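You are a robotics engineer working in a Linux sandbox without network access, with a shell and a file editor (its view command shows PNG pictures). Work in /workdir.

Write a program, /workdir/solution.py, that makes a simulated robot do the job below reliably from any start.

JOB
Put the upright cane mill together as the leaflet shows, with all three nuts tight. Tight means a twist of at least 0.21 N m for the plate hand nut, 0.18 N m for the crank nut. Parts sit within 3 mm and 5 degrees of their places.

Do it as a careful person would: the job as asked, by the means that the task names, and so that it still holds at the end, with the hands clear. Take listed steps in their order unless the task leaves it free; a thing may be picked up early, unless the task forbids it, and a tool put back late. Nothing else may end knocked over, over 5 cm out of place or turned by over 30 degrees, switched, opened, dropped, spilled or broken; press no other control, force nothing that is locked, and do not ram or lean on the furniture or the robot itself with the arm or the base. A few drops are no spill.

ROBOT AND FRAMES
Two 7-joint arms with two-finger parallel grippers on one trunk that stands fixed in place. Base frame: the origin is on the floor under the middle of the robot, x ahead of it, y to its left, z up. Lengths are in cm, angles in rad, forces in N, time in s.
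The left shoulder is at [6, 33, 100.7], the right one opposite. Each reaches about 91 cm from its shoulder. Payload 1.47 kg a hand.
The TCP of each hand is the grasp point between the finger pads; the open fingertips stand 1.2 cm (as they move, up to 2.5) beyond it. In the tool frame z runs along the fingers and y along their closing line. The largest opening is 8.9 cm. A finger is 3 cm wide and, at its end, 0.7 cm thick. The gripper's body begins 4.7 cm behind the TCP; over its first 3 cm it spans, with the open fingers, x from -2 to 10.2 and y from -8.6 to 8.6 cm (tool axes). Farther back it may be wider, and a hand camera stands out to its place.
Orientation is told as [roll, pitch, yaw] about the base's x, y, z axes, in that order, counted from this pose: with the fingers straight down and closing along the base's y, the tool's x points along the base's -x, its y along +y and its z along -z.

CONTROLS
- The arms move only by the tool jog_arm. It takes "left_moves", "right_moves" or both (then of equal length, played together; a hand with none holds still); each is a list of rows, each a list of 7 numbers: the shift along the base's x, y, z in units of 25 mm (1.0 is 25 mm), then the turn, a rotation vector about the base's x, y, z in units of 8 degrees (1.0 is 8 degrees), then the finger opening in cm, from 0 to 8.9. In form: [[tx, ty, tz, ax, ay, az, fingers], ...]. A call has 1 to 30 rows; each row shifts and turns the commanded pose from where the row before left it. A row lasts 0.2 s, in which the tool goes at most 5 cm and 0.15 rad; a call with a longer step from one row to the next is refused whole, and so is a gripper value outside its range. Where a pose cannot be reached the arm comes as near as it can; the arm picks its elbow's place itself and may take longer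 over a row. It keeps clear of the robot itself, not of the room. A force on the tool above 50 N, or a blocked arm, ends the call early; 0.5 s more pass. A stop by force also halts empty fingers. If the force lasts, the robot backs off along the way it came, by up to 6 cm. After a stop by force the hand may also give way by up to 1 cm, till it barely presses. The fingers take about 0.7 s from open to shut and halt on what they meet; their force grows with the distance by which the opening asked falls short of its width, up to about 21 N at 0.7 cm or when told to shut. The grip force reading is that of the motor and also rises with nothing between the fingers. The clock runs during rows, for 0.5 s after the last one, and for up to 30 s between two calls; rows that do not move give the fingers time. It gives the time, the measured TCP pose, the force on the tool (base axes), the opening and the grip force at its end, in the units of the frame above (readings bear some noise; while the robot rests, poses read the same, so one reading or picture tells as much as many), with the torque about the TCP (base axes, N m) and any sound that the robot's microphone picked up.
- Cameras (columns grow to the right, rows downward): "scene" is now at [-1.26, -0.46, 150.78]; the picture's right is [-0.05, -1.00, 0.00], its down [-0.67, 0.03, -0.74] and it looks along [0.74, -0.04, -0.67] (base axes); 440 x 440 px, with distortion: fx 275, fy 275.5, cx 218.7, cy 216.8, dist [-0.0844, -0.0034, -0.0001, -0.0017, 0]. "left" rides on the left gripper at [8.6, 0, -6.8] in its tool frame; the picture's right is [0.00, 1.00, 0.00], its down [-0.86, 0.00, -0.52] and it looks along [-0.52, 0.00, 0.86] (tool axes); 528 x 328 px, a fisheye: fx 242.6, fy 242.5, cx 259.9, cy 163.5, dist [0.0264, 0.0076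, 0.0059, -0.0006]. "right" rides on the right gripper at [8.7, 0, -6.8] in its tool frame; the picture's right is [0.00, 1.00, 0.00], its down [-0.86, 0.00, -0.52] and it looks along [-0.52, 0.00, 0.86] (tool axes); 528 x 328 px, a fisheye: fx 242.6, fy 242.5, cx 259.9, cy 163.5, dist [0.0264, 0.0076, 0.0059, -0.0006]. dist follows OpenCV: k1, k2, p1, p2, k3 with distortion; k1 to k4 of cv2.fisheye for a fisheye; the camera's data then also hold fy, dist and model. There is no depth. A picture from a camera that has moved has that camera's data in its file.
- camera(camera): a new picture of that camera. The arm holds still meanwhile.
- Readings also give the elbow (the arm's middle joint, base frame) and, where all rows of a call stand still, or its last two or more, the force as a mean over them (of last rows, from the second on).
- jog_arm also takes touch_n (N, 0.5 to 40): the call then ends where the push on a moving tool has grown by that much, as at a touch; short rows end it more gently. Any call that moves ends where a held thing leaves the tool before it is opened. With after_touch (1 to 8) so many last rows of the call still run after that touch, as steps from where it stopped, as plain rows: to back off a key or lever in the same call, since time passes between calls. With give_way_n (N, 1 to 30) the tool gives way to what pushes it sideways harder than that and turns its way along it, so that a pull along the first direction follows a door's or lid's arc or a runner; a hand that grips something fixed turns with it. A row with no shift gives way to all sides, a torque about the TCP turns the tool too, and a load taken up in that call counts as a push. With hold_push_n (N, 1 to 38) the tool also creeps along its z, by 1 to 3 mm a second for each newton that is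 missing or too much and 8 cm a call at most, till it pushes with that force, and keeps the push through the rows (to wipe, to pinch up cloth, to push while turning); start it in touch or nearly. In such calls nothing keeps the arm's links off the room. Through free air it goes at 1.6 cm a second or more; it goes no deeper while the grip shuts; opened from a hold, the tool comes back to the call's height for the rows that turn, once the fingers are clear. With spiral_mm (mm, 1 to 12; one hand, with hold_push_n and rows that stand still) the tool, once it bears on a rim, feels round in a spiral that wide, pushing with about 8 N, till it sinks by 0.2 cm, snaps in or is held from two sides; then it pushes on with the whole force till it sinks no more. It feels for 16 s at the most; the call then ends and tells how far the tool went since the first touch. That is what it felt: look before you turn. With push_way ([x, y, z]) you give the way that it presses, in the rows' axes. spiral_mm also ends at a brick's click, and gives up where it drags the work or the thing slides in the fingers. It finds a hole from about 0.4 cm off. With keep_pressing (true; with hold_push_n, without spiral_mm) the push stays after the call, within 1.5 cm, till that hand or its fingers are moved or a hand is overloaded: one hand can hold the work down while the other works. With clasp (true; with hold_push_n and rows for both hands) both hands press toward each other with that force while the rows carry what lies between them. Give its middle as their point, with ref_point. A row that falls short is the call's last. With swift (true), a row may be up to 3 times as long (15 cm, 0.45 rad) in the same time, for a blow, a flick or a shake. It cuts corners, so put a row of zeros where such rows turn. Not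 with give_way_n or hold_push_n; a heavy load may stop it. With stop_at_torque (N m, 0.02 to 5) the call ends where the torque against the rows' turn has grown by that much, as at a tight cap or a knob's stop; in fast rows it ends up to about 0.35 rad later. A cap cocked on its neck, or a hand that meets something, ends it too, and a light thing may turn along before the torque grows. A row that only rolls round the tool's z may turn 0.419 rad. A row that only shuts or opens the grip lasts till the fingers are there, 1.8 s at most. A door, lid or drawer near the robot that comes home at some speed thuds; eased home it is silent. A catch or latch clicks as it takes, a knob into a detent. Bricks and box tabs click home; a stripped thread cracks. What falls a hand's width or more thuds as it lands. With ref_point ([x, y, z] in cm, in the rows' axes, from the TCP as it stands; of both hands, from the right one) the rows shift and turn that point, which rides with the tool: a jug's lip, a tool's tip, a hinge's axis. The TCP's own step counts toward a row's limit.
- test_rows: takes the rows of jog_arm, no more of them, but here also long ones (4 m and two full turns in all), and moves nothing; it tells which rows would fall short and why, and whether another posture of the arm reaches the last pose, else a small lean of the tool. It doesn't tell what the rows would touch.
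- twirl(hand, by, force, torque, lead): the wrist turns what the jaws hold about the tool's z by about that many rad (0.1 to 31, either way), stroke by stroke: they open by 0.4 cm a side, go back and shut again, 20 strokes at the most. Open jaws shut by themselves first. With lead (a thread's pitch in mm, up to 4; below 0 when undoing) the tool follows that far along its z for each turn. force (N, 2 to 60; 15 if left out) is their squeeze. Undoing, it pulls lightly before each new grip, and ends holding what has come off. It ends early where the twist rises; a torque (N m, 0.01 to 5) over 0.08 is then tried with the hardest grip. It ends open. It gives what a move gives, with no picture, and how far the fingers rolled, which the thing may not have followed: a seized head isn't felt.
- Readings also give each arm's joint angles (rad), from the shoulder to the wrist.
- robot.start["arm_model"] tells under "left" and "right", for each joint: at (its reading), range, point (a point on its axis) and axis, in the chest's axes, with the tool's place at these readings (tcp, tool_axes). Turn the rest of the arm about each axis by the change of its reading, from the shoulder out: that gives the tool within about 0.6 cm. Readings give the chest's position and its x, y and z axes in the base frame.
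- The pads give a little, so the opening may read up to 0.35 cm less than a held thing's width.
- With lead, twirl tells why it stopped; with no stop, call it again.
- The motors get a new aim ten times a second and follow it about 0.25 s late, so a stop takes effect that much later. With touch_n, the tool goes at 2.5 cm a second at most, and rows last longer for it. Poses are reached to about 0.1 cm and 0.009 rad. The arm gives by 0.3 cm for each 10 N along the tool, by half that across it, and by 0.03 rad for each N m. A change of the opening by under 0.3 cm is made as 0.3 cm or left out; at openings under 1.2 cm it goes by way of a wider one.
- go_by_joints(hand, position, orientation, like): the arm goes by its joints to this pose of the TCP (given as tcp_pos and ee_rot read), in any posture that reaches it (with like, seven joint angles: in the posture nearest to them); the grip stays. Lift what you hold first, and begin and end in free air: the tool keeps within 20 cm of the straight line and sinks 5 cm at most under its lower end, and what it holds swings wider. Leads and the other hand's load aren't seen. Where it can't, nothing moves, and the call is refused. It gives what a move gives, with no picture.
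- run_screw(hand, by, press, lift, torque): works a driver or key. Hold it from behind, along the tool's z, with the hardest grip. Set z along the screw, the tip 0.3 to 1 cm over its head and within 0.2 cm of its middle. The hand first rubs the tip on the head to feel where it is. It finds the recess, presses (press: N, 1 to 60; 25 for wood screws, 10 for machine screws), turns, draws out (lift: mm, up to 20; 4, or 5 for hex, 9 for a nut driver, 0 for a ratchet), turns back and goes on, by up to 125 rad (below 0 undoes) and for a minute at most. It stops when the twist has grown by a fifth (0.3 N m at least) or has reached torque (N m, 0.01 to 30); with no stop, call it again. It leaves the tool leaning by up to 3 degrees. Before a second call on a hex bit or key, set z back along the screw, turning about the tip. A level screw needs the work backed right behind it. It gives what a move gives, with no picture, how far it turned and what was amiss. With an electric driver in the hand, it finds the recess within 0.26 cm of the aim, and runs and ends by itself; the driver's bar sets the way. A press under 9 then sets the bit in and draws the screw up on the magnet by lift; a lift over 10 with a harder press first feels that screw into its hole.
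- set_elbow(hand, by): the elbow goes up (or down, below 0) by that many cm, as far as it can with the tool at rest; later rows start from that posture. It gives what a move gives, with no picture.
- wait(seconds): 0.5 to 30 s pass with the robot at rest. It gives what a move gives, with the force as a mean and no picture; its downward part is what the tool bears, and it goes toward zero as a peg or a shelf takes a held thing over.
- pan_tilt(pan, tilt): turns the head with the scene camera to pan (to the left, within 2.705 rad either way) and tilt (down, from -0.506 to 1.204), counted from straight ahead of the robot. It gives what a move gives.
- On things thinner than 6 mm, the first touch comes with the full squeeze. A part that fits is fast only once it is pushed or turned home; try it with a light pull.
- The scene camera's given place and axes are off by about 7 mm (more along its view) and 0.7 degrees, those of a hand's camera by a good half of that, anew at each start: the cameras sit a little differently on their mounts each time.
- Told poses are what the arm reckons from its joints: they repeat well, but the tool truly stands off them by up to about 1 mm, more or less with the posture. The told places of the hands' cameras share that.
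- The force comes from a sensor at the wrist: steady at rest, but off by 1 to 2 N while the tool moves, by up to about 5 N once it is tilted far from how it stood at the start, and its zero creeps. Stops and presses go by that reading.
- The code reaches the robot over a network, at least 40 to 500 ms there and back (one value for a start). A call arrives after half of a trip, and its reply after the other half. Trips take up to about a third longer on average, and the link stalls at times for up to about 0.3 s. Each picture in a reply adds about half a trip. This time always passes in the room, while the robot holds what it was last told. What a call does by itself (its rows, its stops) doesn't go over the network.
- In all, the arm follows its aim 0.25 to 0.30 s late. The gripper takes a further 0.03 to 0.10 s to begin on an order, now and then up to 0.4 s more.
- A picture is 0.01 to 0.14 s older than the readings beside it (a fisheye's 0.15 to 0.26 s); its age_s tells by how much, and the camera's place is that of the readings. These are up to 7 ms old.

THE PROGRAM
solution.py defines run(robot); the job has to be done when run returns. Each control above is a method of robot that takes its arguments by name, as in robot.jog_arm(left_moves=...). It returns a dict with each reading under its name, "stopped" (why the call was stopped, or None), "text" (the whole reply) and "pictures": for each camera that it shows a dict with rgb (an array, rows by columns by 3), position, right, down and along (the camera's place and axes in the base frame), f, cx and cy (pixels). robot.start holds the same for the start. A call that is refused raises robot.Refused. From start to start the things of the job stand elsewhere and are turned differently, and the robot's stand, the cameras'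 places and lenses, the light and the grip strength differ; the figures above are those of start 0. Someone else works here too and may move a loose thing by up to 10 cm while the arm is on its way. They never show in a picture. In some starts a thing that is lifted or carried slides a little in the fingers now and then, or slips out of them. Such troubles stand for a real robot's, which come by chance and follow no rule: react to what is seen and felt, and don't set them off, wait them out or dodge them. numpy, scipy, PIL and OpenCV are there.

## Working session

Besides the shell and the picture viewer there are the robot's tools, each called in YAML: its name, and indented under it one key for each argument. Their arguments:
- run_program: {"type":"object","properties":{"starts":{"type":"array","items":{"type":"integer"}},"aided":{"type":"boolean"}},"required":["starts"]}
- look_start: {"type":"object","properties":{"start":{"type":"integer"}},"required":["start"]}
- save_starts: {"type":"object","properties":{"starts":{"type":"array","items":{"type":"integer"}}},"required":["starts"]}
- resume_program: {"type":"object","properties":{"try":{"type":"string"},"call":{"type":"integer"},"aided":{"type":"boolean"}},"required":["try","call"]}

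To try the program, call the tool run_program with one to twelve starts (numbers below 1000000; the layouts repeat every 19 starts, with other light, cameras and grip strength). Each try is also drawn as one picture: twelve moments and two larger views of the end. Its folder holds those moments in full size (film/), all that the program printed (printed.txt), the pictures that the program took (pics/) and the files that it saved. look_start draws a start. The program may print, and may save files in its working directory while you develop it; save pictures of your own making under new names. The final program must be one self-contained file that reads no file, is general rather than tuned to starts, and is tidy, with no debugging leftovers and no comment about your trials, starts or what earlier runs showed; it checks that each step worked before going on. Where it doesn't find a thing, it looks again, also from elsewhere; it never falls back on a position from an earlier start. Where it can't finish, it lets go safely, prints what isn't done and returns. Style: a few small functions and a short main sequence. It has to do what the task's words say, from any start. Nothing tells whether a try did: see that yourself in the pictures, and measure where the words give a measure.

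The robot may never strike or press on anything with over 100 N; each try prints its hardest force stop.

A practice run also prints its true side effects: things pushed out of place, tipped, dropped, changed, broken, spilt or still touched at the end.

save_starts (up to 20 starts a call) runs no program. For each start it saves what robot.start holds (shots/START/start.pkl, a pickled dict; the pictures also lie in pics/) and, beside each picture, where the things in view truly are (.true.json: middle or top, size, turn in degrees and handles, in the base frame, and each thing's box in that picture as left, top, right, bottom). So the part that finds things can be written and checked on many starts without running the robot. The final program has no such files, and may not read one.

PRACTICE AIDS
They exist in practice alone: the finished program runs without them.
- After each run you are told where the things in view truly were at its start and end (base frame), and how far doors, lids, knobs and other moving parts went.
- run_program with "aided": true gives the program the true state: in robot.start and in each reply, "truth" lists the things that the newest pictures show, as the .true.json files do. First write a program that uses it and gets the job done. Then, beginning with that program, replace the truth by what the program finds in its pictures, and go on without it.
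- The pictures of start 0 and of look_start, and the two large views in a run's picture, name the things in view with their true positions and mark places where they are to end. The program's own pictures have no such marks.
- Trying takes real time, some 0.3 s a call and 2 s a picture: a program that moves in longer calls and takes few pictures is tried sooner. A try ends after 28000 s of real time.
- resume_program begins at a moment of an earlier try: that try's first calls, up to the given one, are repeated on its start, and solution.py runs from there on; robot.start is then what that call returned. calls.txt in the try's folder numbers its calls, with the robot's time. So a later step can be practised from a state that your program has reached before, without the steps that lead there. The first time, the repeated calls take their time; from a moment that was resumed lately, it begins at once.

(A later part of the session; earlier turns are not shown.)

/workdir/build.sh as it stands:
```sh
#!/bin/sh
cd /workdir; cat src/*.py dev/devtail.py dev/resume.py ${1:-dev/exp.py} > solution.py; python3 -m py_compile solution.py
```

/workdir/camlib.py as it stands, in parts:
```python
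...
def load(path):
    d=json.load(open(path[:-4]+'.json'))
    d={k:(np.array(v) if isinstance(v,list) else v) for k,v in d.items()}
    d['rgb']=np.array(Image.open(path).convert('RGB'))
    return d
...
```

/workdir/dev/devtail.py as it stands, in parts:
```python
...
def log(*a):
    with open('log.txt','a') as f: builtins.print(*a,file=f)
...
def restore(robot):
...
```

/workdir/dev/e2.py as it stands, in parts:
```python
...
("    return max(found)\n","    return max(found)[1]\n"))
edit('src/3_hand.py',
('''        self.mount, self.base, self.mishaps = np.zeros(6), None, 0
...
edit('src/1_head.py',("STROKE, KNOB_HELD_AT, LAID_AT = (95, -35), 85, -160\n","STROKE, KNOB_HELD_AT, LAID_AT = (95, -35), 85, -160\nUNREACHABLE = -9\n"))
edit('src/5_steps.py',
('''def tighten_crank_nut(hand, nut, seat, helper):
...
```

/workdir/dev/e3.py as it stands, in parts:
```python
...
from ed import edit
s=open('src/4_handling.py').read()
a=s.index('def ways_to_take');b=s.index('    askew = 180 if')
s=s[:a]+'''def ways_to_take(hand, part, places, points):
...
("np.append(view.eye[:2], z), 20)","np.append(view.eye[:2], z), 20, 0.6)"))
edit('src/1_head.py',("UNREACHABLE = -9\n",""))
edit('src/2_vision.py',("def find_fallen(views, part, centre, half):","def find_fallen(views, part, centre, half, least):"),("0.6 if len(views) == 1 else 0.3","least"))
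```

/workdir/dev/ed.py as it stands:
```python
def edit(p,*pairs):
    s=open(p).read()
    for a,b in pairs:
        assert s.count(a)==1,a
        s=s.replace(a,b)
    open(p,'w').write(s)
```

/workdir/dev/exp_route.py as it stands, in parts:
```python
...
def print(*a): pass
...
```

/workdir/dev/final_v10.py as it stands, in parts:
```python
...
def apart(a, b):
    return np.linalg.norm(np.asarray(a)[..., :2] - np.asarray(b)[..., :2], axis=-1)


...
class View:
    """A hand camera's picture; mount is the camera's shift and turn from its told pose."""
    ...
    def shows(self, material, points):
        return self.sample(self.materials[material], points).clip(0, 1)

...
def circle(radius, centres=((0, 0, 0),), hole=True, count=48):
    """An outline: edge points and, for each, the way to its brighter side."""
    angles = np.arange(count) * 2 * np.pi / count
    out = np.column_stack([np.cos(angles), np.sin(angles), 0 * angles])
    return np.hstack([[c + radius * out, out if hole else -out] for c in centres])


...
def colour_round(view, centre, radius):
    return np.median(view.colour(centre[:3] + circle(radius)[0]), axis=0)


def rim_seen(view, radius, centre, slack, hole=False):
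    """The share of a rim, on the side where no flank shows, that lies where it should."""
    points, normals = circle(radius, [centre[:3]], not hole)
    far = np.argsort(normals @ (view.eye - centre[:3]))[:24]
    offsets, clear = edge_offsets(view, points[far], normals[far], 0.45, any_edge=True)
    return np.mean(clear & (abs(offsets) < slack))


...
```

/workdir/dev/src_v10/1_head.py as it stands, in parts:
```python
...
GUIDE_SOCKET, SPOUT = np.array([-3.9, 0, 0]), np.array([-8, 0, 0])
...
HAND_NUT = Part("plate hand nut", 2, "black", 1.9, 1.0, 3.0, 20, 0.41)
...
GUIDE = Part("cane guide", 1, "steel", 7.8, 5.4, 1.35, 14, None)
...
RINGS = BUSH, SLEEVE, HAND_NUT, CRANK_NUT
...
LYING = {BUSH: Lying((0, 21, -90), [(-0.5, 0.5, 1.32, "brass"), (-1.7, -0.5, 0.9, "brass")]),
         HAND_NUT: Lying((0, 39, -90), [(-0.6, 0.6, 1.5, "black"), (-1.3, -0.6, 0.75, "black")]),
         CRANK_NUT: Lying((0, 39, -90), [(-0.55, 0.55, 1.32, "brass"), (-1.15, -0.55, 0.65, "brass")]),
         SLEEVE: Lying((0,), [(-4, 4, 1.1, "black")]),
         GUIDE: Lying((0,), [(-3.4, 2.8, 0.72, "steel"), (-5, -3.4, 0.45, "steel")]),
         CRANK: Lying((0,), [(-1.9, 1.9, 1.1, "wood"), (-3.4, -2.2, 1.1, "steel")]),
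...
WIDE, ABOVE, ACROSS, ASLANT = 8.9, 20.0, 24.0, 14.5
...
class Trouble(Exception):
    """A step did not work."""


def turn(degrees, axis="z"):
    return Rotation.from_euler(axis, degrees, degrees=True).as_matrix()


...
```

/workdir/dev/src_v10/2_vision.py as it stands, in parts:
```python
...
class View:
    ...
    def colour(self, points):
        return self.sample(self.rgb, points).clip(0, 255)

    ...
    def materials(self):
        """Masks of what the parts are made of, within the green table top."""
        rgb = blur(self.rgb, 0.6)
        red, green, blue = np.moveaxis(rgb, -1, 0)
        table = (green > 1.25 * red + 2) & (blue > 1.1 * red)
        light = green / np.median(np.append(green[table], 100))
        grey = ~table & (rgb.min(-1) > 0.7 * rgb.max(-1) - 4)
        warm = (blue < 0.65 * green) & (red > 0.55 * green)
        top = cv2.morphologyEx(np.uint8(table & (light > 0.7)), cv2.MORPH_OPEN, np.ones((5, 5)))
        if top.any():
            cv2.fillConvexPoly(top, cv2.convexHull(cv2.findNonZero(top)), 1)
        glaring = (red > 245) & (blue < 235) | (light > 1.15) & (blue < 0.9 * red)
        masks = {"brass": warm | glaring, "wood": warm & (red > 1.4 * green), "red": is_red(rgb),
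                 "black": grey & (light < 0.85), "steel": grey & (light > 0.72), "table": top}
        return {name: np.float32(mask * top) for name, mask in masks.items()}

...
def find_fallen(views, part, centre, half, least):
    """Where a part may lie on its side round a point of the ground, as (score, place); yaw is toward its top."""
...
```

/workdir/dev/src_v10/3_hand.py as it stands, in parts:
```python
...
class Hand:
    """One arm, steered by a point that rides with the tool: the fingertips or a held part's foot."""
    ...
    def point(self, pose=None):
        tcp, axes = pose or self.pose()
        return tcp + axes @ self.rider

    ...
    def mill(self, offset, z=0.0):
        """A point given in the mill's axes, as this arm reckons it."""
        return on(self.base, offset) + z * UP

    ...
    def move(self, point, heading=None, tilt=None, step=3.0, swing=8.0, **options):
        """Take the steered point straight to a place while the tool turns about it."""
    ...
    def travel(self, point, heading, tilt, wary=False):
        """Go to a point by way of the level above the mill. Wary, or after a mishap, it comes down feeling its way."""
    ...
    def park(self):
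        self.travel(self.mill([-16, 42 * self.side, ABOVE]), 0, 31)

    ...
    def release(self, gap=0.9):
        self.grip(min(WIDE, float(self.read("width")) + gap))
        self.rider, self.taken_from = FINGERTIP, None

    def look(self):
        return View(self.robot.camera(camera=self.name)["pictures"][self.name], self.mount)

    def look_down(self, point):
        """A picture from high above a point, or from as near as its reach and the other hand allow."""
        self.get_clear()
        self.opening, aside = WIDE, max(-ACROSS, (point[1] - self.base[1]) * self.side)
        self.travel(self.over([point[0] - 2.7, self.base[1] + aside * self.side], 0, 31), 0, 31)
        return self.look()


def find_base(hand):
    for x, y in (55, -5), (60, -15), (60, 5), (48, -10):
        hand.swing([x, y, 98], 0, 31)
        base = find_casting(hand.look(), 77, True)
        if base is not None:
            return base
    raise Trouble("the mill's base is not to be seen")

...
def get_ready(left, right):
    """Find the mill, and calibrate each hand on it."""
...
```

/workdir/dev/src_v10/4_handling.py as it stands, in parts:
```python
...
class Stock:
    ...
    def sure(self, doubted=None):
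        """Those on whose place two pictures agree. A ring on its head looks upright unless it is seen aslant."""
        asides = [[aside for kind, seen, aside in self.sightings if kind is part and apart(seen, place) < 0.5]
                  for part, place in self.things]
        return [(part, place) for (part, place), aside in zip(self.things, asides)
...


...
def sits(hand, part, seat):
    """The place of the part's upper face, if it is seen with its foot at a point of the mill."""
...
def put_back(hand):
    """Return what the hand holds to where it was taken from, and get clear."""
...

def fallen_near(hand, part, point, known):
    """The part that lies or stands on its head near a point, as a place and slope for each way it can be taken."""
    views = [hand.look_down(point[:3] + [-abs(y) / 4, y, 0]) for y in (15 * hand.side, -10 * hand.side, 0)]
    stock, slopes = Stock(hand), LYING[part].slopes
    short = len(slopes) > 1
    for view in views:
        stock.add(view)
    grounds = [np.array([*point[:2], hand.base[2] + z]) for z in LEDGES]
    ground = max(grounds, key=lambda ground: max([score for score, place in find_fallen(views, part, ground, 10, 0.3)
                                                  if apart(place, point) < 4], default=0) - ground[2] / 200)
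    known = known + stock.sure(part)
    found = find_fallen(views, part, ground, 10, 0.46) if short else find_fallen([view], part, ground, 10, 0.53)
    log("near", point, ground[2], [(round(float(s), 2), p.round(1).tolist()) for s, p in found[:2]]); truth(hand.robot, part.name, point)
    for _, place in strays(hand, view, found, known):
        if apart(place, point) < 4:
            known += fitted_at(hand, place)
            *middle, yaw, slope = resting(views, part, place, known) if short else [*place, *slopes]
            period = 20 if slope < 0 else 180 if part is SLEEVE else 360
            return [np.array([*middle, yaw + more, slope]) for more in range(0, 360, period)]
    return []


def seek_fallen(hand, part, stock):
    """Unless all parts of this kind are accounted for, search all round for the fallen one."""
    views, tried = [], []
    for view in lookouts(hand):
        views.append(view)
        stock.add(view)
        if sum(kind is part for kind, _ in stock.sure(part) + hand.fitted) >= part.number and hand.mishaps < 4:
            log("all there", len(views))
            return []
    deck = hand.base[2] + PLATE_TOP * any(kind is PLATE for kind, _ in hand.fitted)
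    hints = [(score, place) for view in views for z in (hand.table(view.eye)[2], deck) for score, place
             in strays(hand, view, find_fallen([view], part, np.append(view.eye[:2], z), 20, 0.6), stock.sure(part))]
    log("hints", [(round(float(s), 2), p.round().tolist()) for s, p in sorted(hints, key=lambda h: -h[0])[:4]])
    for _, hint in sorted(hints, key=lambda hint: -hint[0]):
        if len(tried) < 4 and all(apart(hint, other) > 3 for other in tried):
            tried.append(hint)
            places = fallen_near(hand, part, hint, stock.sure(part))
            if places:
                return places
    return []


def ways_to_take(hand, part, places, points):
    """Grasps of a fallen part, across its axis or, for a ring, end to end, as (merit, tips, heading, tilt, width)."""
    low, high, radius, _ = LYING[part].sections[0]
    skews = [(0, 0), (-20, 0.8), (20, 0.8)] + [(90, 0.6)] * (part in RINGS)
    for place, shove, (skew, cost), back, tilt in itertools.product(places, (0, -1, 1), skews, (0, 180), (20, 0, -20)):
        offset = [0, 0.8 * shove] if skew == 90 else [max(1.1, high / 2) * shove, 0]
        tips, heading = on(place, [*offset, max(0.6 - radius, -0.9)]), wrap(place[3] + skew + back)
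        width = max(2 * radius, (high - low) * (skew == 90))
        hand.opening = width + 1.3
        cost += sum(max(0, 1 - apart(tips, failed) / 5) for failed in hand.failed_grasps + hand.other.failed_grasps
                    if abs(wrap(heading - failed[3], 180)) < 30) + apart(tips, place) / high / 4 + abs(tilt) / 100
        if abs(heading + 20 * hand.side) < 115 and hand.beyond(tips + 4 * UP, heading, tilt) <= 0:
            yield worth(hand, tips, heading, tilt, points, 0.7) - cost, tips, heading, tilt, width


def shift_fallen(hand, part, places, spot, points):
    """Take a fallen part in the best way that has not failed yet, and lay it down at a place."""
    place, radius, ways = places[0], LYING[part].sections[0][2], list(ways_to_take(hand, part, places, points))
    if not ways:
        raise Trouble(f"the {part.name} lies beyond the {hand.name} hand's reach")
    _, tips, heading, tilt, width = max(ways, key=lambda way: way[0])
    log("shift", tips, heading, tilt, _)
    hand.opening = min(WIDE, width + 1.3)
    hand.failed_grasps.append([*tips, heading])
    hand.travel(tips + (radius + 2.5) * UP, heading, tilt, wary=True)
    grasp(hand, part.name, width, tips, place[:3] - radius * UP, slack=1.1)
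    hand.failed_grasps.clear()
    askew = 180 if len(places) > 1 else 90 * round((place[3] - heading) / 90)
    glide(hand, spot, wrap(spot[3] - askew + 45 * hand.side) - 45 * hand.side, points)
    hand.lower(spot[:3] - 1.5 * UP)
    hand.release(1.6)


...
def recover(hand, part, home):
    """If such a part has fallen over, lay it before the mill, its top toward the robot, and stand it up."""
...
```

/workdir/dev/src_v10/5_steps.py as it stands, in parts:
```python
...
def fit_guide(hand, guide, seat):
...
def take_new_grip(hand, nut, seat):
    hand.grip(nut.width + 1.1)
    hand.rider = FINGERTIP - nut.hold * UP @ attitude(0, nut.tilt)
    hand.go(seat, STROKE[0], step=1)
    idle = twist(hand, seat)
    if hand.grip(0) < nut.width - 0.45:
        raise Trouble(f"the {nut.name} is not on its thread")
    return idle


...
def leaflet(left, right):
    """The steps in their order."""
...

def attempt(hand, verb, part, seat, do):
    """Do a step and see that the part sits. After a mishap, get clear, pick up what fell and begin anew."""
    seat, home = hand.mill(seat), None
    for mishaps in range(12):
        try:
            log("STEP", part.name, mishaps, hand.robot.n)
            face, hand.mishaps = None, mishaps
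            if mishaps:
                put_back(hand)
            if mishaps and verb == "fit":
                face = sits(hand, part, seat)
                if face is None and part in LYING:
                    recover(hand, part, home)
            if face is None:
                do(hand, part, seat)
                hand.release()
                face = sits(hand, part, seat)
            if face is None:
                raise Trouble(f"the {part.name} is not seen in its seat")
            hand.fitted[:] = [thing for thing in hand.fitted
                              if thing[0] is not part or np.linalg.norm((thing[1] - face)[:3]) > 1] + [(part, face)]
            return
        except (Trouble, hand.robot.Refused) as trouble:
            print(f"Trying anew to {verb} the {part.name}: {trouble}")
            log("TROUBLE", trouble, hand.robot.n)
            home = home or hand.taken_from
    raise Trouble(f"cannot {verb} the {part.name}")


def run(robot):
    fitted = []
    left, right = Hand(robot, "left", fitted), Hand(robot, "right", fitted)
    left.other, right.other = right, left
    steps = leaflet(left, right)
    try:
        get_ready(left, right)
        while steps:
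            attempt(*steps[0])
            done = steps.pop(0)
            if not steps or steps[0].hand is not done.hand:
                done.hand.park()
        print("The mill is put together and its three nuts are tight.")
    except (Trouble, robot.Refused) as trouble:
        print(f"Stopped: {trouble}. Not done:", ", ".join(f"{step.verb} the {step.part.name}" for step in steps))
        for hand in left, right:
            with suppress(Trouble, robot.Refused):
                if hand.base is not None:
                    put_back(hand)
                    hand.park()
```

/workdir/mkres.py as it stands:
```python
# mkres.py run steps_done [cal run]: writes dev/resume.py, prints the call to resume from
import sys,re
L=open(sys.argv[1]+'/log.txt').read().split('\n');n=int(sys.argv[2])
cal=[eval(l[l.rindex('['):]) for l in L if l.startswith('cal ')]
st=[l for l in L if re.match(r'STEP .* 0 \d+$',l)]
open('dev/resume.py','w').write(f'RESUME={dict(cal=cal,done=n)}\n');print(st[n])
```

View /tmp/m.png

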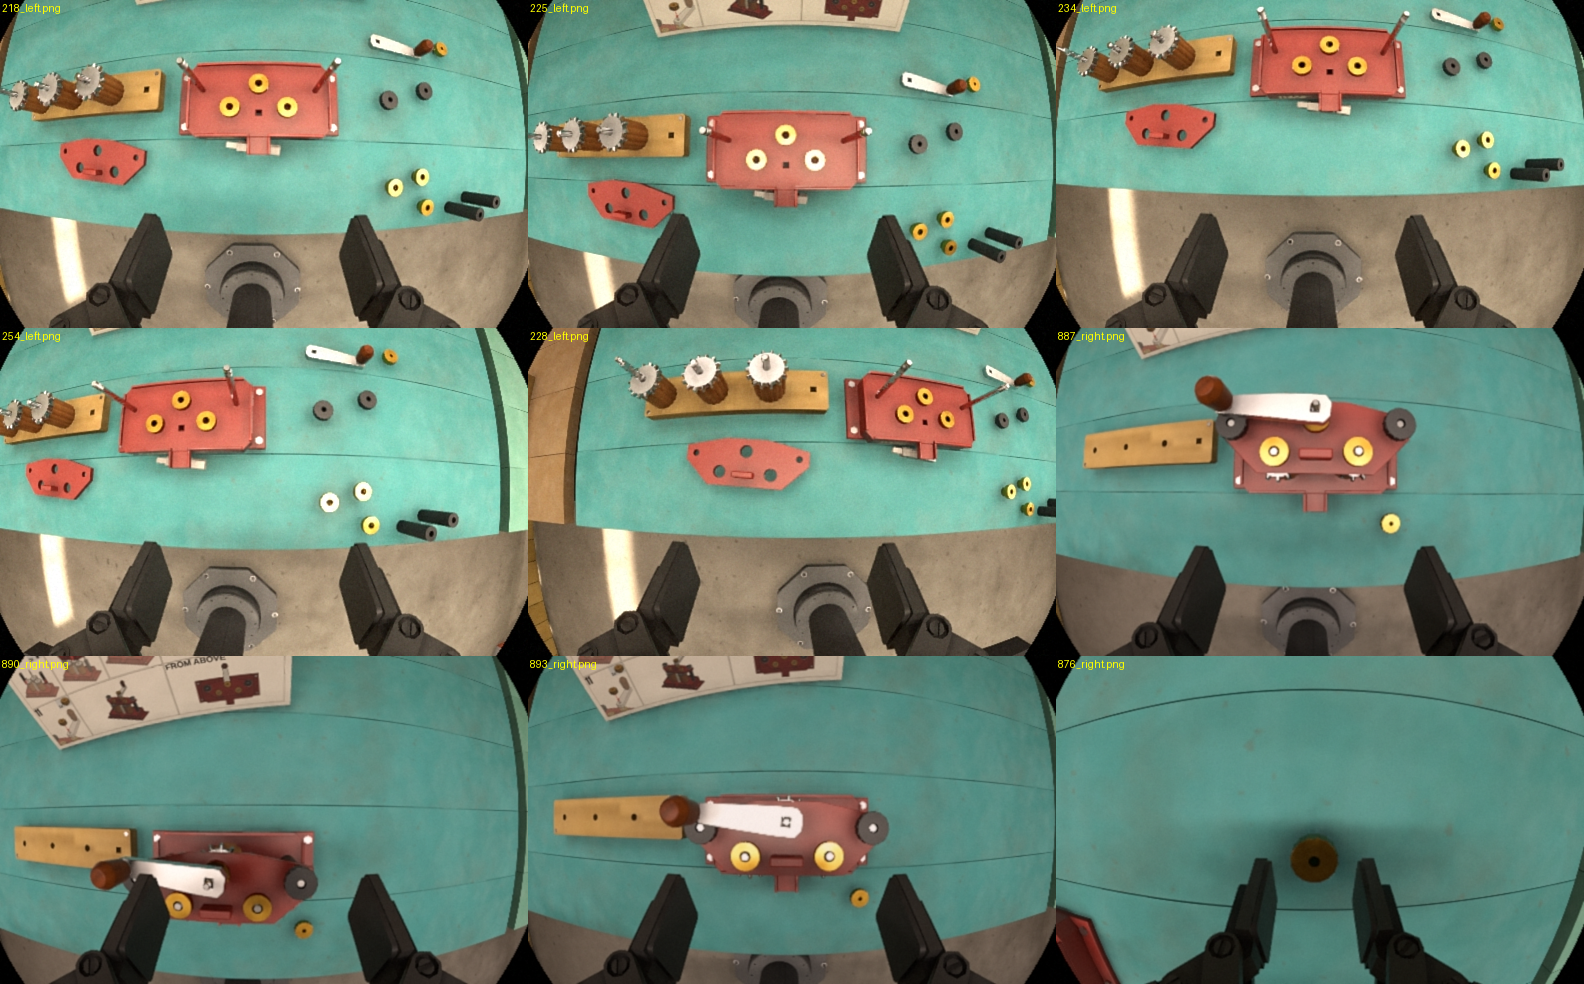

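```bash
cd /workdir && cat > dev/t50.py <<'E'
import sys,json,glob,numpy as np
sys.path.insert(0,'dev')
from PIL import Image
import final_v10 as S
np.set_printoptions(precision=2,suppress=True,linewidth=200)
def V(p,S=S):
    d=json.load(open(p+'.json'));d={k:(np.array(v) if isinstance(v,list) else v) for k,v in d.items()};d['rgb']=np.array(Image.open(p+'.png').convert('RGB'));return S.View(d,np.zeros(6))
def pics(d):
    fs=sorted(glob.glob(d+'/pics/*.json'),key=lambda f:int(f.split('/')[-1].split('_')[0]))
    return [f[:-5] for f in fs if 'true' not in f and not f.split('/')[-1].startswith('000')]
if __name__=='__main__':
  face=np.array([70.6,-3,92.3])
  for n in 887,890,893:
    v=V(f'runs/052_start106/pics/{n}_right');print(n,S.colour_round(v,face,.85),v.shows('brass',S.circle(.85,[face])[0]).mean().round(2),S.rim_seen(v,1.33,face,.22))
  # brightest brass and steel faces per run
  for d in sorted(glob.glob('runs/047_*')+glob.glob('runs/052_*')+glob.glob('runs/037_*')):
    br=[];st=[]
    for p in pics(d)[-40:]:
        pos=np.array(json.load(open(p+'.json'))['position'])
        if pos[2]>105 and S.apart(pos,face)<9:
            v=V(p);br+=[S.colour_round(v,np.array([67.4,y,87.4]),.85) for y in (-6.8,.85)];st.append(S.colour_round(v,np.array([70.6,-3,90.5]),.8))
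    if not br: continue
    br=np.array(br);st=np.array(st);s=st[np.argsort(-st[:,2])[:2]]
    print(d[5:],br[np.argmax(br[:,2])].round(),s.round().tolist(),st[-1].round())
E
python3 dev/t50.py
```

```text
887 [131.43 163.24 151.26] 0.04 0.041666666666666664
890 [227.32 207.59 193.76] 1.0 0.25
893 [247.84 235.38 229.68] 0.83 0.3333333333333333
037_start72 [255. 218.  93.] [[255.0, 255.0, 255.0], [255.0, 254.0, 255.0]] [163. 123.  47.]
037_start73 [224. 183.  78.] [[228.0, 228.0, 228.0], [202.0, 203.0, 204.0]] [119.  89.  32.]
037_start74 [255. 255. 243.] [[255.0, 255.0, 255.0], [255.0, 255.0, 255.0]] [255. 203.  72.]
037_start75 [255. 255. 155.] [[255.0, 255.0, 255.0], [251.0, 251.0, 255.0]] [88. 63. 22.]
037_start76 [252. 229. 141.] [[248.0, 241.0, 234.0], [228.0, 224.0, 214.0]] [131. 100.  58.]
037_start77 [255. 254. 205.] [[255.0, 255.0, 255.0], [255.0, 255.0, 255.0]] [199. 158.  62.]
037_start78 [255. 248. 184.] [[254.0, 250.0, 247.0], [254.0, 251.0, 246.0]] [185. 141.  53.]
037_start79 [255. 255. 190.] [[254.0, 255.0, 255.0], [255.0, 255.0, 255.0]] [200. 155.  58.]
037_start80 [221. 166.  65.] [[236.0, 227.0, 216.0], [223.0, 214.0, 203.0]] [117.  82.  23.]
037_start81 [218. 167.  61.] [[220.0, 214.0, 216.0], [194.0, 190.0, 192.0]] [97. 68. 21.]
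037_start82 [254. 254. 254.] [[255.0, 255.0, 255.0], [255.0, 255.0, 255.0]] [255. 255. 255.]
037_start83 [242. 240. 196.] [[251.0, 245.0, 244.0], [240.0, 240.0, 238.0]] [137.  96.  33.]
047_start84 [252. 237. 141.] [[255.0, 255.0, 253.0], [255.0, 255.0, 248.0]] [239. 172.  60.]
047_start85 [194. 144.  72.] [[222.0, 221.0, 227.0], [217.0, 215.0, 221.0]] [69. 50. 15.]
047_start86 [202. 179. 168.] [[255.0, 238.0, 109.0], [255.0, 220.0, 102.0]] [255. 238. 109.]
047_start87 [195. 150.  57.] [[198.0, 183.0, 177.0], [185.0, 176.0, 170.0]] [96. 69. 24.]
047_start88 [255. 250. 121.] [[255.0, 255.0, 251.0], [254.0, 254.0, 249.0]] [240. 178.  60.]
047_start89 [244. 190.  76.] [[233.0, 228.0, 229.0], [233.0, 228.0, 228.0]] [141. 103.  32.]
047_start90 [255. 255. 208.] [[255.0, 255.0, 255.0], [255.0, 255.0, 255.0]] [191. 149.  77.]
047_start91 [227. 166.  60.] [[236.0, 218.0, 204.0], [223.0, 205.0, 192.0]] [100.  70.  27.]
047_start92 [244. 211. 101.] [[233.0, 233.0, 228.0], [232.0, 230.0, 226.0]] [168. 128.  43.]
047_start93 [224. 185.  87.] [[215.0, 216.0, 220.0], [209.0, 211.0, 215.0]] [82. 60. 21.]
047_start94 [152.  88.  79.] [[207.0, 170.0, 122.0], [85.0, 127.0, 118.0]] [147.  92.  78.]
047_start95 [255. 255. 165.] [[255.0, 254.0, 254.0], [255.0, 254.0, 254.0]] [154. 121.  69.]
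052_start100 [255. 254. 178.] [[255.0, 255.0, 255.0], [255.0, 255.0, 254.0]] [233. 173.  62.]
052_start101 [255. 252. 151.] [[255.0, 255.0, 255.0], [255.0, 255.0, 247.0]] [139. 113.  40.]
052_start102 [247. 191.  78.] [[255.0, 253.0, 246.0], [255.0, 249.0, 236.0]] [141.  99.  33.]
052_start103 [240. 192.  98.] [[244.0, 248.0, 254.0], [239.0, 246.0, 252.0]] [158. 123.  48.]
052_start104 [237. 185.  73.] [[234.0, 227.0, 227.0], [231.0, 225.0, 223.0]] [107.  76.  28.]
052_start105 [248. 198.  87.] [[235.0, 223.0, 217.0], [212.0, 203.0, 196.0]] [134.  95.  30.]
052_start106 [255. 244. 137.] [[255.0, 255.0, 248.0], [255.0, 252.0, 241.0]] [247. 235. 229.]
052_start107 [254. 249. 154.] [[255.0, 255.0, 255.0], [255.0, 255.0, 255.0]] [196. 155.  63.]
052_start96 [224. 142. 120.] [[246.0, 207.0, 162.0], [239.0, 206.0, 160.0]] [232. 193. 152.]
052_start97 [255. 254. 144.] [[250.0, 250.0, 254.0], [246.0, 246.0, 253.0]] [114.  87.  34.]
052_start98 [255. 250. 140.] [[253.0, 253.0, 253.0], [249.0, 246.0, 242.0]] [135.  99.  35.]
052_start99 [199. 153.  63.] [[229.0, 225.0, 222.0], [217.0, 213.0, 210.0]] [132.  97.  35.]
```

```bash
cd /workdir && python3 - <<'E'
import sys; sys.path.insert(0,'dev')
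from ed import edit
edit('src/2_vision.py',("glaring = (red > 245) & (blue < 235) | (light > 1.15) & (blue < 0.9 * red)","glaring = ((red > 245) | (light > 1.15)) & (blue < np.minimum(red, green) - 20)"))
edit('src/1_head.py',('''    """A step did not work."""
''','''    """A step did not work."""


class Undone(Exception):
    """The part that the step before should have fitted is not there."""
'''))
edit('src/3_hand.py',('''        return self.look()


def find_base''','''        return self.look()

    def look_under(self, point):
        """A picture from low before a point, which shows what lies beneath it."""
        self.opening = WIDE
        self.travel(point + [-15, 0, 7], 0, 50)
        return self.look()


def find_base'''))
edit('src/4_handling.py',
("def fallen_near(hand, part, point, known):","def fallen_near(hand, part, point, known, look=Hand.look_down):"),
("views = [hand.look_down(point[:3] + [-abs(y)","views = [look(hand, point[:3] + [-abs(y)"),
("""                return places
    return []
""","""                return places
    return fallen_near(hand, part, hand.mill(SPOUT), stock.sure(part), Hand.look_under)
"""),
('''across its axis or, for a ring, end to end, as''','''across its axis or end to end, as'''),
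("""    low, high, radius, _ = LYING[part].sections[0]
    skews = [(0, 0), (-20, 0.8), (20, 0.8)] + [(90, 0.6)] * (part in RINGS)
""","""    (_, high, radius, _), low = LYING[part].sections[0], LYING[part].sections[-1][0]
    skews = [(0, 0), (-20, 0.8), (20, 0.8)] + [(90, 0.6)] * (part in (*RINGS, GUIDE))
"""),
("offset = [0, 0.8 * shove] if","offset = [(high + low) / 2, 0.8 * shove] if"),
("""    hand.failed_grasps.clear()
""","""    hand.failed_grasps.clear()
    if apart(place, hand.mill(SPOUT)) < 4 and place[2] < hand.base[2]:
        hand.move(hand.point() + [-4, 0, 0.2], step=0.5, touch_n=6)
"""))
edit('src/5_steps.py',
('raise Trouble(f"the {nut.name} is not on its thread")','raise Undone(f"the {nut.name} is not on its thread")'),
('''def run(robot):
    fitted = []
''','''def work_through(steps):
    """Do the steps and strike them off the list; go back to one that proves to be undone."""
    done, setbacks = [], 0
    while steps:
        try:
            attempt(*steps[0])
            done.append(steps.pop(0))
            if not steps or steps[0].hand is not done[-1].hand:
                done[-1].hand.park()
        except Undone as setback:
            print(f"Going back a step: {setback}")
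            steps.insert(0, done.pop())
            steps[0].hand.fitted.pop()
            put_back(steps[0].hand)
            setbacks += 1
            if setbacks > 4:
                raise Trouble(setback) from None


def run(robot):
    fitted = []
'''),
('''        while steps:
            attempt(*steps[0])
            done = steps.pop(0)
            if not steps or steps[0].hand is not done.hand:
                done.hand.park()
        print("The mill''','''        work_through(steps)
        print("The mill'''))
E
cat dev/exp_all.py; cat > dev/exp_g.py <<'E'
def main(robot):
    fitted=[]
    left,right=Hand(robot,"left",fitted),Hand(robot,"right",fitted)
    left.other,right.other=right,left
    get_ready(left,right)
    real=recover;count=[0]
    def limited(*a):
        count[0]+=a[1] is GUIDE
        if count[0]>2: raise SystemError('enough')
        real(*a)
    globals()['recover']=limited
    work_through(leaflet(left,right)[:4])
E
./build.sh dev/exp_g.py
```

```text
main=assemble
```

```bash
cd /workdir && cp dev/src_v10/1_head.py dev/src_v10/5_steps.py src/ && python3 - <<'E'
import sys; sys.path.insert(0,'dev')
from ed import edit
edit('src/5_steps.py',
("def attempt(hand, verb, part, seat, do):","def attempt(hand, verb, part, seat, do, before=None):"),
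("""                    recover(hand, part, home)
""","""                    recover(hand, part, home)
            if mishaps and verb == "tighten" and sits(hand, part, seat) is None:
                hand.fitted.pop()
                attempt(*before)
"""),
("""    steps = leaflet(left, right)
""","""    steps, done = leaflet(left, right), None
"""),
("            attempt(*steps[0])\n","            attempt(*steps[0], before=done)\n"))
E
sed -n '/^def attempt/,$p' src/5_steps.py
```

```text
def attempt(hand, verb, part, seat, do, before=None):
    """Do a step and see that the part sits. After a mishap, get clear, pick up what fell and begin anew."""
    seat, home = hand.mill(seat), None
    for mishaps in range(12):
        try:
            log("STEP", part.name, mishaps, hand.robot.n)
            face, hand.mishaps = None, mishaps
            if mishaps:
                put_back(hand)
            if mishaps and verb == "fit":
                face = sits(hand, part, seat)
                if face is None and part in LYING:
                    recover(hand, part, home)
            if mishaps and verb == "tighten" and sits(hand, part, seat) is None:
                hand.fitted.pop()
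                attempt(*before)
            if face is None:
                do(hand, part, seat)
                hand.release()
                face = sits(hand, part, seat)
            if face is None:
                raise Trouble(f"the {part.name} is not seen in its seat")
            hand.fitted[:] = [thing for thing in hand.fitted
                              if thing[0] is not part or np.linalg.norm((thing[1] - face)[:3]) > 1] + [(part, face)]
            return
        except (Trouble, hand.robot.Refused) as trouble:
            print(f"Trying anew to {verb} the {part.name}: {trouble}")
            log("TROUBLE", trouble, hand.robot.n)
            home = home or hand.taken_from
    raise Trouble(f"cannot {verb} the {part.name}")


def run(robot):
    fitted = []
    left, right = Hand(robot, "left", fitted), Hand(robot, "right", fitted)
    left.other, right.other = right, left
    steps, done = leaflet(left, right), None
    try:
        get_ready(left, right)
        while steps:
            attempt(*steps[0], before=done)
            done = steps.pop(0)
            if not steps or steps[0].hand is not done.hand:
                done.hand.park()
        print("The mill is put together and its three nuts are tight.")
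    except (Trouble, robot.Refused) as trouble:
        print(f"Stopped: {trouble}. Not done:", ", ".join(f"{step.verb} the {step.part.name}" for step in steps))
        for hand in left, right:
            with suppress(Trouble, robot.Refused):
                if hand.base is not None:
                    put_back(hand)
                    hand.park()
```

```bash
cd /workdir && python3 - <<'E'
import sys; sys.path.insert(0,'dev')
from ed import edit
edit('src/5_steps.py',
('''    """Do a step and see that the part sits. After a mishap, get clear, pick up what fell and begin anew."""
''','''    """Do a step and see that the part sits. After a mishap, get clear, pick up what fell and begin anew.

    Where tightening has failed twice and the nut is missing, the step before is done once more.
    """
'''),
('if mishaps and verb == "tighten" and','if mishaps == 2 and verb == "tighten" and'))
edit('dev/exp_g.py',("    work_through(leaflet(left,right)[:4])","    steps=leaflet(left,right)\n    for s in steps[:3]: attempt(*s)\n    right.park()\n    attempt(*steps[3])"))
E
./build.sh dev/exp_g.py
```

```text
(no output)
```

run_program:
  starts: [96]
  aided: true

```text
start 96: the program ran to its end; ended at 272 s after 158 calls; force stops 0; side effects: none; picture: runs/053_start96/film.png
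truly, at the start (base frame, cm): brass bush middle [56.3, -24.1, 75.1], turned -80.0 degrees; brass bush middle [61.2, -16.3, 75.1], turned -75.0 degrees; brass bush middle [52.8, -30.8, 75.1], turned -99.0 degrees; brass bush middle [64.0, -24.2, 75.1], turned -85.0 degrees; brass bush middle [57.8, -29.3, 75.1], turned -103.0 degrees; brass bush middle [65.2, -37.6, 75.1], turned -70.0 degrees; driving roller middle [71.0, 37.5, 81.7], turned -90.0 degrees; side roller middle [71.0, 29.0, 79.9], turned -90.0 degrees; side roller middle [71.0, 20.5, 79.9], turned -90.0 degrees; cane guide middle [71.1, 14.2, 78.6], turned -90.0 degrees; spacer sleeve middle [52.1, -37.6, 78.0], turned -87.0 degrees; spacer sleeve middle [53.8, -41.9, 78.0], turned -124.0 degrees; mill top plate middle [60.1, 24.0, 75.5], turned -94.0 degrees; mill crank middle [79.9, -26.6, 76.7], turned -98.0 degrees; plate hand nut middle [70.0, -23.6, 74.9], turned -89.0 degrees; plate hand nut middle [72.4, -31.1, 74.9], turned -67.0 degrees
truly, at the end (base frame, cm): brass bush middle [56.3, -24.1, 75.1], turned -80.0 degrees; brass bush middle [67.3, 0.8, 77.3], turned -85.0 degrees; brass bush middle [52.8, -30.8, 75.1], turned -99.0 degrees; brass bush middle [67.4, -6.8, 77.3], turned -85.0 degrees; brass bush middle [57.8, -29.3, 75.1], turned -103.0 degrees; brass bush middle [70.6, -3.0, 77.3], turned -72.0 degrees; driving roller middle [71.0, 37.5, 81.7], turned -90.0 degrees; side roller middle [71.0, 29.0, 79.9], turned -90.0 degrees; side roller middle [71.0, 20.5, 79.9], turned -90.0 degrees; cane guide middle [66.7, -3.0, 79.7], turned -90.0 degrees; spacer sleeve middle [52.1, -37.6, 78.0], turned -87.0 degrees; spacer sleeve middle [53.8, -41.9, 78.0], turned -124.0 degrees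; mill top plate middle [60.1, 24.0, 75.5], turned -94.0 degrees; mill crank middle [79.9, -26.6, 76.7], turned -98.0 degrees; plate hand nut middle [70.0, -23.6, 74.9], turned -89.0 degrees; plate hand nut middle [72.4, -31.1, 74.9], turned -67.0 degrees
DONE
```

```bash
cd /workdir && python3 mkres.py runs/053_start96 3; grep "grasp cane" runs/053_start96/log.txt; F=$(grep "grasp cane" runs/053_start96/log.txt | sed -E 's/.*guide \[ *([^]]*)\].*/\1/' | sed -E 's/ +$//; s/ +/,/g'); cat > dev/exp_g2.py <<E
def main(robot):
    left,right,steps=restore(robot)
    real=recover;count=[0]
    def limited(*a):
        count[0]+=1
        if count[0]>2: raise SystemError('enough')
        real(*a)
    globals()['recover']=limited
    first=[1]
    def do(hand,part,seat):
        if first:
            first.pop();hand.taken_from=np.array([$F]),0,14
            real_pb=put_back
            def pb(h): h.taken_from=None;globals()['put_back']=real_pb
            globals()['put_back']=pb
            raise Trouble('dev')
        fit_guide(hand,part,seat)
    attempt(*steps[0][:4],do)
E
./build.sh dev/exp_g2.py
```

```text
STEP cane guide 0 130
grasp cane guide [70.91 14.16 74.67] -0.4999584840816169 [-1.34 -0.01  7.73]
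```

resume_program:
  try: "052_start96"
  call: 181
  aided: true

```text
start 96: the program ran to its end; ended at 673 s after 161 calls; force stops 0; side effects: none; picture: runs/054_start96/film.png
truly, at the start (base frame, cm): brass bush middle [56.3, -24.1, 75.1], turned -80.0 degrees; brass bush middle [61.2, -16.3, 75.1], turned -75.0 degrees; brass bush middle [52.8, -30.8, 75.1], turned -99.0 degrees; brass bush middle [64.0, -24.2, 75.1], turned -85.0 degrees; brass bush middle [57.8, -29.3, 75.1], turned -103.0 degrees; brass bush middle [65.2, -37.6, 75.1], turned -70.0 degrees; driving roller middle [71.0, 37.5, 81.7], turned -90.0 degrees; side roller middle [71.0, 29.0, 79.9], turned -90.0 degrees; side roller middle [71.0, 20.5, 79.9], turned -90.0 degrees; cane guide middle [71.1, 14.2, 78.6], turned -90.0 degrees; spacer sleeve middle [52.1, -37.6, 78.0], turned -87.0 degrees; spacer sleeve middle [53.8, -41.9, 78.0], turned -124.0 degrees; mill top plate middle [60.1, 24.0, 75.5], turned -94.0 degrees; mill crank middle [79.9, -26.6, 76.7], turned -98.0 degrees; plate hand nut middle [70.0, -23.6, 74.9], turned -89.0 degrees; plate hand nut middle [72.4, -31.1, 74.9], turned -67.0 degrees
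truly, at the end (base frame, cm): brass bush middle [56.3, -24.1, 75.1], turned -80.0 degrees; brass bush middle [67.4, 0.9, 77.3], turned -81.0 degrees; brass bush middle [52.8, -30.8, 75.1], turned -99.0 degrees; brass bush middle [67.3, -6.8, 77.3], turned -85.0 degrees; brass bush middle [57.8, -29.3, 75.1], turned -103.0 degrees; brass bush middle [70.6, -3.0, 77.3], turned -71.0 degrees; driving roller middle [71.0, 37.5, 81.7], turned -90.0 degrees; side roller middle [71.0, 29.0, 79.9], turned -90.0 degrees; side roller middle [71.0, 20.5, 79.9], turned -90.0 degrees; cane guide middle [62.2, -2.2, 74.6], turned 179.0 degrees; spacer sleeve middle [52.1, -37.6, 78.0], turned -87.0 degrees; spacer sleeve middle [53.8, -41.9, 78.0], turned -124.0 degrees; mill top plate middle [60.1, 24.0, 75.5], turned -94.0 degrees; mill crank middle [79.9, -26.6, 76.7], turned -98.0 degrees; plate hand nut middle [70.0, -23.6, 74.9], turned -89.0 degrees; plate hand nut middle [72.4, -31.1, 74.9], turned -67.0 degrees
fit the cane guide: dev
fit the cane guide: no cane guide is to be seen
fit the cane guide: no cane guide is to be seen
CRASH SystemError('enough')
```

```bash
cd /workdir && grep -v '^  #' runs/054_start96/log.txt | cut -c1-200 | head -20; grep -B12 -m1 '^near \[6[23]' runs/054_start96/log.txt | cut -c1-190;  python3 - <<'E'
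import glob,json
for f in sorted(glob.glob('runs/054_start96/pics/*left.json')):
    p=json.load(open(f))['position']
    if p[2]<105: print(f,p)
E
```

```text
STEP cane guide 0 0
TROUBLE dev 0
STEP cane guide 1 0
sits cane guide 0.27 [-0.04 -0.09  0.    0.21] -0.23
sits cane guide 0.18 [-0.23  0.25  0.   27.36] -0.24
sits cane guide 0.09 [0.09 0.03 0.   1.32] 0.05
hints []
near [62.6  -3.02 77.37] 73.96589999999999 []
TRUTH cane guide [62.2, -2.2, 74.6] 179.0 90 [74.0, 75.3]
survey 8 bbcnprrr bbbcknnprrrssss
TROUBLE no cane guide is to be seen 75
STEP cane guide 2 75
sits cane guide 0.24 [-0.04 -0.07  0.   -3.48] -0.25
sits cane guide 0.18 [-0.19 -0.24  0.   21.94] -0.44
sits cane guide 0.09 [-0.52 -0.32  0.   33.14] -0.36
hints []
near [62.6  -3.02 77.37] 73.96589999999999 []
TRUTH cane guide [62.2, -2.2, 74.6] 179.0 90 [74.0, 75.3]
survey 8 bcnprrr bbbcknnprrrsss
TROUBLE no cane guide is to be seen 151
hints []
  #37 go_ l t393.8 [41.99 12.06 98.96] [0.0 0.869 3.138] F[-1.0 -0.4 0.5] T[0.03 -0.02 0.0] w8.88 g0.0  q [0.119, -0.635, 0.492, 2.786, -0.775, 0.269, 1.319]
  #38 jog l t400.0 [41.95 12.0 85.95] [0.002 0.875 -3.141] F[-1.1 -0.3 1.0] T[0.03 0.01 -0.01] w8.88 g0.1 {'touch_n': 6}
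  #39 camera left
  #40 jog l t402.1 [41.93 11.99 98.92] [0.0 0.873 3.14] F[-1.1 0.2 0.5] T[-0.02 -0.03 -0.06] w8.88 g0.1 
  #41 go_ l t404.2 [43.25 -13.04 98.86] [0.002 0.871 -3.138] F[-1.4 -0.6 0.5] T[0.05 -0.04 0.02] w8.88 g0.0  q [1.248, 0.183, -0.157, 1.976, -1.072, 0.852, 1.796]
  #42 jog l t410.4 [43.23 -12.99 85.9] [0.002 0.869 -3.14] F[-1.4 -0.2 0.9] T[0.02 -0.02 -0.02] w8.88 g0.1 {'touch_n': 6}
  #43 camera left
  #44 jog l t412.5 [43.22 -12.96 98.98] [0.003 0.869 -3.138] F[-0.9 -0.3 0.6] T[0.02 -0.01 -0.02] w8.88 g0.1 
  #45 go_ l t415.2 [45.69 -3.04 98.95] [-0.002 0.872 3.14] F[-1.1 -0.4 1.2] T[0.03 0.04 -0.02] w8.88 g0.0  q [-0.48, -0.257, 1.318, 2.288, -0.929, 0.51, 1.641]
  #46 jog l t421.4 [45.78 -2.97 85.94] [0.0 0.872 3.141] F[-1.2 0.2 0.7] T[-0.02 -0.03 -0.06] w8.88 g0.0 {'touch_n': 6}
  #47 camera left
near [62.6  -3.02 77.37] 73.96589999999999 []
runs/054_start96/pics/261_left.json [42.24, 11.9, 96.93]
runs/054_start96/pics/265_left.json [43.6, -13.05, 96.87]
runs/054_start96/pics/270_left.json [46.1, -3.07, 96.9]
runs/054_start96/pics/343_left.json [42.36, 11.89, 96.9]
runs/054_start96/pics/347_left.json [43.53, -13.08, 96.89]
runs/054_start96/pics/351_left.json [46.04, -3.07, 96.95]
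```

```bash
cd /workdir && P=runs/054_start96/pics; cat src/*.py | grep -vE '^ *(log|truth)\(' > dev/cur.py; python3 - <<'E'
import sys; sys.path.insert(0,'dev')
import numpy as np,cv2,cur as S
from t50 import V
rows=[]
for n in 261,265,270:
    v=V(f'runs/054_start96/pics/{n}_left',S)
    c=lambda a:cv2.resize(a[30:200,150:420],None,fx=2,fy=2,interpolation=cv2.INTER_CUBIC)
    rows.append(np.vstack([c(v.rgb[...,::-1]),c(np.dstack([v.materials['steel']*255]*3))]))
    print(S.find_fallen([v],S.GUIDE,np.array([62.6,-3,74]),10,.1)[:2])
    print(v.colour(np.array([[62.2+(y+2.2)*.08,y,74.8] for y in np.arange(-6,2,1.)])).round().tolist())
cv2.imwrite('/tmp/m.png',np.hstack(rows).clip(0,255).astype('uint8'))
E
```

```text
[(np.float64(0.3972609341144562), array([ 61.5 ,  -3.4 ,  74.72, 264.  ])), (np.float64(0.3610588610172272), array([61.8 , -1.2 , 74.72, 84.  ]))]
[[63.0, 62.0, 48.0], [54.0, 42.0, 30.0], [64.0, 46.0, 40.0], [50.0, 39.0, 31.0], [58.0, 49.0, 41.0], [112.0, 103.0, 88.0], [96.0, 86.0, 73.0], [66.0, 53.0, 42.0]]
[(np.float64(0.4264788329601288), array([ 61.7 ,  -3.2 ,  74.72, 264.  ])), (np.float64(0.399923712015152), array([62.  , -1.  , 74.72, 84.  ]))]
[[87.0, 88.0, 75.0], [177.0, 159.0, 138.0], [124.0, 113.0, 98.0], [77.0, 67.0, 57.0], [67.0, 57.0, 48.0], [136.0, 115.0, 98.0], [184.0, 165.0, 143.0], [191.0, 175.0, 152.0]]
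[(np.float64(0.4392043948173523), array([ 61.6 ,  -3.3 ,  74.72, 264.  ])), (np.float64(0.4092314839363098), array([61.9 , -1.1 , 74.72, 84.  ]))]
[[108.0, 109.0, 94.0], [132.0, 121.0, 104.0], [70.0, 54.0, 42.0], [58.0, 30.0, 23.0], [73.0, 36.0, 25.0], [170.0, 156.0, 133.0], [174.0, 159.0, 134.0], [152.0, 135.0, 118.0]]
```

View /tmp/m.png

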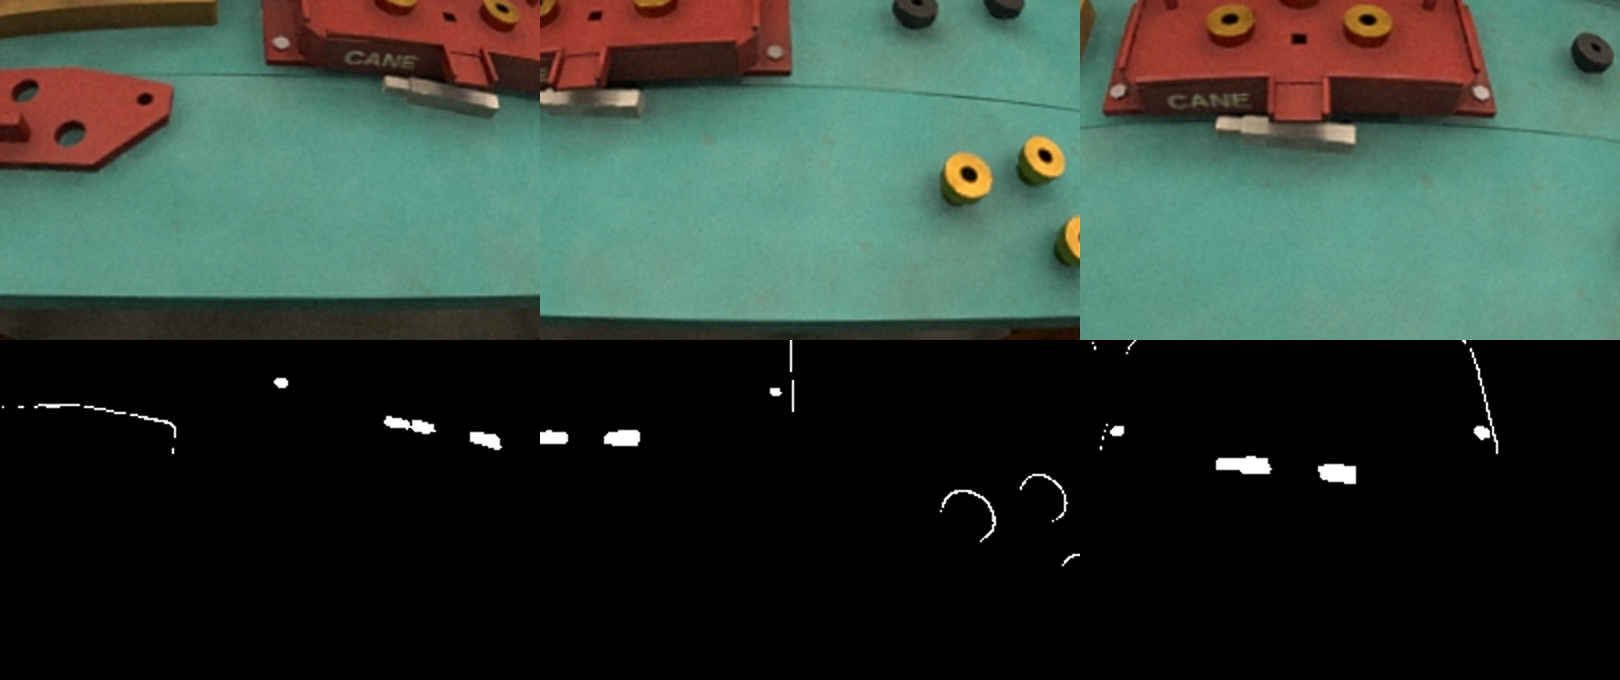

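```bash
cd /workdir && python3 - <<'E'
import sys; sys.path.insert(0,'dev')
import numpy as np,cv2,cur as S
from t50 import V
c=np.array([62.6,-3,74])
for n in 218,234,254:
    print(n,S.find_fallen([V(f'runs/052_start96/pics/{n}_left',S)],S.GUIDE,c,10,.1)[:2])
vs=[V(f'runs/054_start96/pics/{n}_left',S) for n in (261,265,270)]
for part in S.LYING:
    print(part.name,[max([round(float(s),2) for s,p in S.find_fallen(vs if len(S.LYING[part].slopes)>1 else vs[-1:],part,c+[0,0,3.4+z],10,.05) if S.apart(p,c)<4],default=0) for z in S.LEDGES])
print([max([round(float(s),2) for s,p in S.find_fallen(vs,S.GUIDE,c+[0,0,3.4+z],10,.05) if S.apart(p,c)<4],default=0) for z in S.LEDGES])
E
```

```text
218 [(np.float64(0.3793596625328064), array([62.1 ,  0.9 , 74.72, 72.  ])), (np.float64(0.3749816119670868), array([ 61.5 ,  -1.1 ,  74.72, 252.  ]))]
234 [(np.float64(0.38549795746803284), array([ 61.6 ,  -3.4 ,  74.72, 264.  ])), (np.float64(0.330986350774765), array([61.8 , -1.2 , 74.72, 84.  ]))]
254 [(np.float64(0.331184446811676), array([ 61.5 ,  -3.2 ,  74.72, 264.  ])), (np.float64(0.30881157517433167), array([ 61.4 ,  -5.7 ,  74.72, 276.  ]))]
bush [0.18, 0.13, 0.1, 0.21, 0]
plate hand nut [0.51, 0.34, 0, 0.12, 0]
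crank nut [0.22, 0.15, 0.09, 0.25, 0]
spacer sleeve [0.43, 0.4, 0.37, 0.1, 0.1]
cane guide [0.44, 0.36, 0.32, 0.13, 0.11]
crank [0.21, 0.18, 0.17, 0.32, 0.25]
roller [0.07, 0.06, 0.23, 0, 0]
[0.41, 0.27, 0.19, 0.19, 0]
```

```bash
cd /workdir && python3 - <<'E'
import sys; sys.path.insert(0,'dev')
from ed import edit
edit('src/4_handling.py',
("def fallen_near(hand, part, point, known, look=Hand.look_down):","def fallen_near(hand, part, point, known, shaded=False):"),
("    views = [look(hand, point[:3] + [-abs(y)","    look = hand.look_under if shaded else hand.look_down\n    views = [look(point[:3] + [-abs(y)"),
("    found = find_fallen(views, part, ground, 10, 0.46) if short else find_fallen([view], part, ground, 10, 0.53)\n",
 "    least = 0.46 if short else 0.35 if shaded and part is GUIDE else 0.53\n    found = find_fallen(views if short else [view], part, ground, 10, least)\n"),
("    return fallen_near(hand, part, hand.mill(SPOUT), stock.sure(part), Hand.look_under)\n",
 "    return [] if hand.mishaps % 2 else fallen_near(hand, part, hand.mill(SPOUT), stock.sure(part), shaded=True)\n"),
('search all round for the fallen one."""','search all round; every other time under the spout, too."""'),
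("""    if apart(place, hand.mill(SPOUT)) < 4 and place[2] < hand.base[2]:
        hand.move(hand.point() + [-4, 0, 0.2], step=0.5, touch_n=6)
""","""    under_spout = apart(place, hand.mill(SPOUT)) < 4 and place[2] < hand.base[2] - 1.5
    if under_spout and hand.move(hand.point() + [-4, 0, 0.2], step=0.5, touch_n=6):
        hand.release()
        raise Trouble(f"the {part.name} does not come out from under the spout")
"""))
edit('dev/exp_g2.py',("    attempt(*steps[0][:4],do)\n","""    attempt(*steps[0][:4],do)
    for h in left,right:
        for p in HAND_NUT,: log('NEG',fallen_near(h,p,h.mill(SPOUT),[],True)[:1])
        h.park()
"""),("count[0]>2","count[0]>3"))
E
./build.sh dev/exp_g2.py
```

```text
(no output)
```

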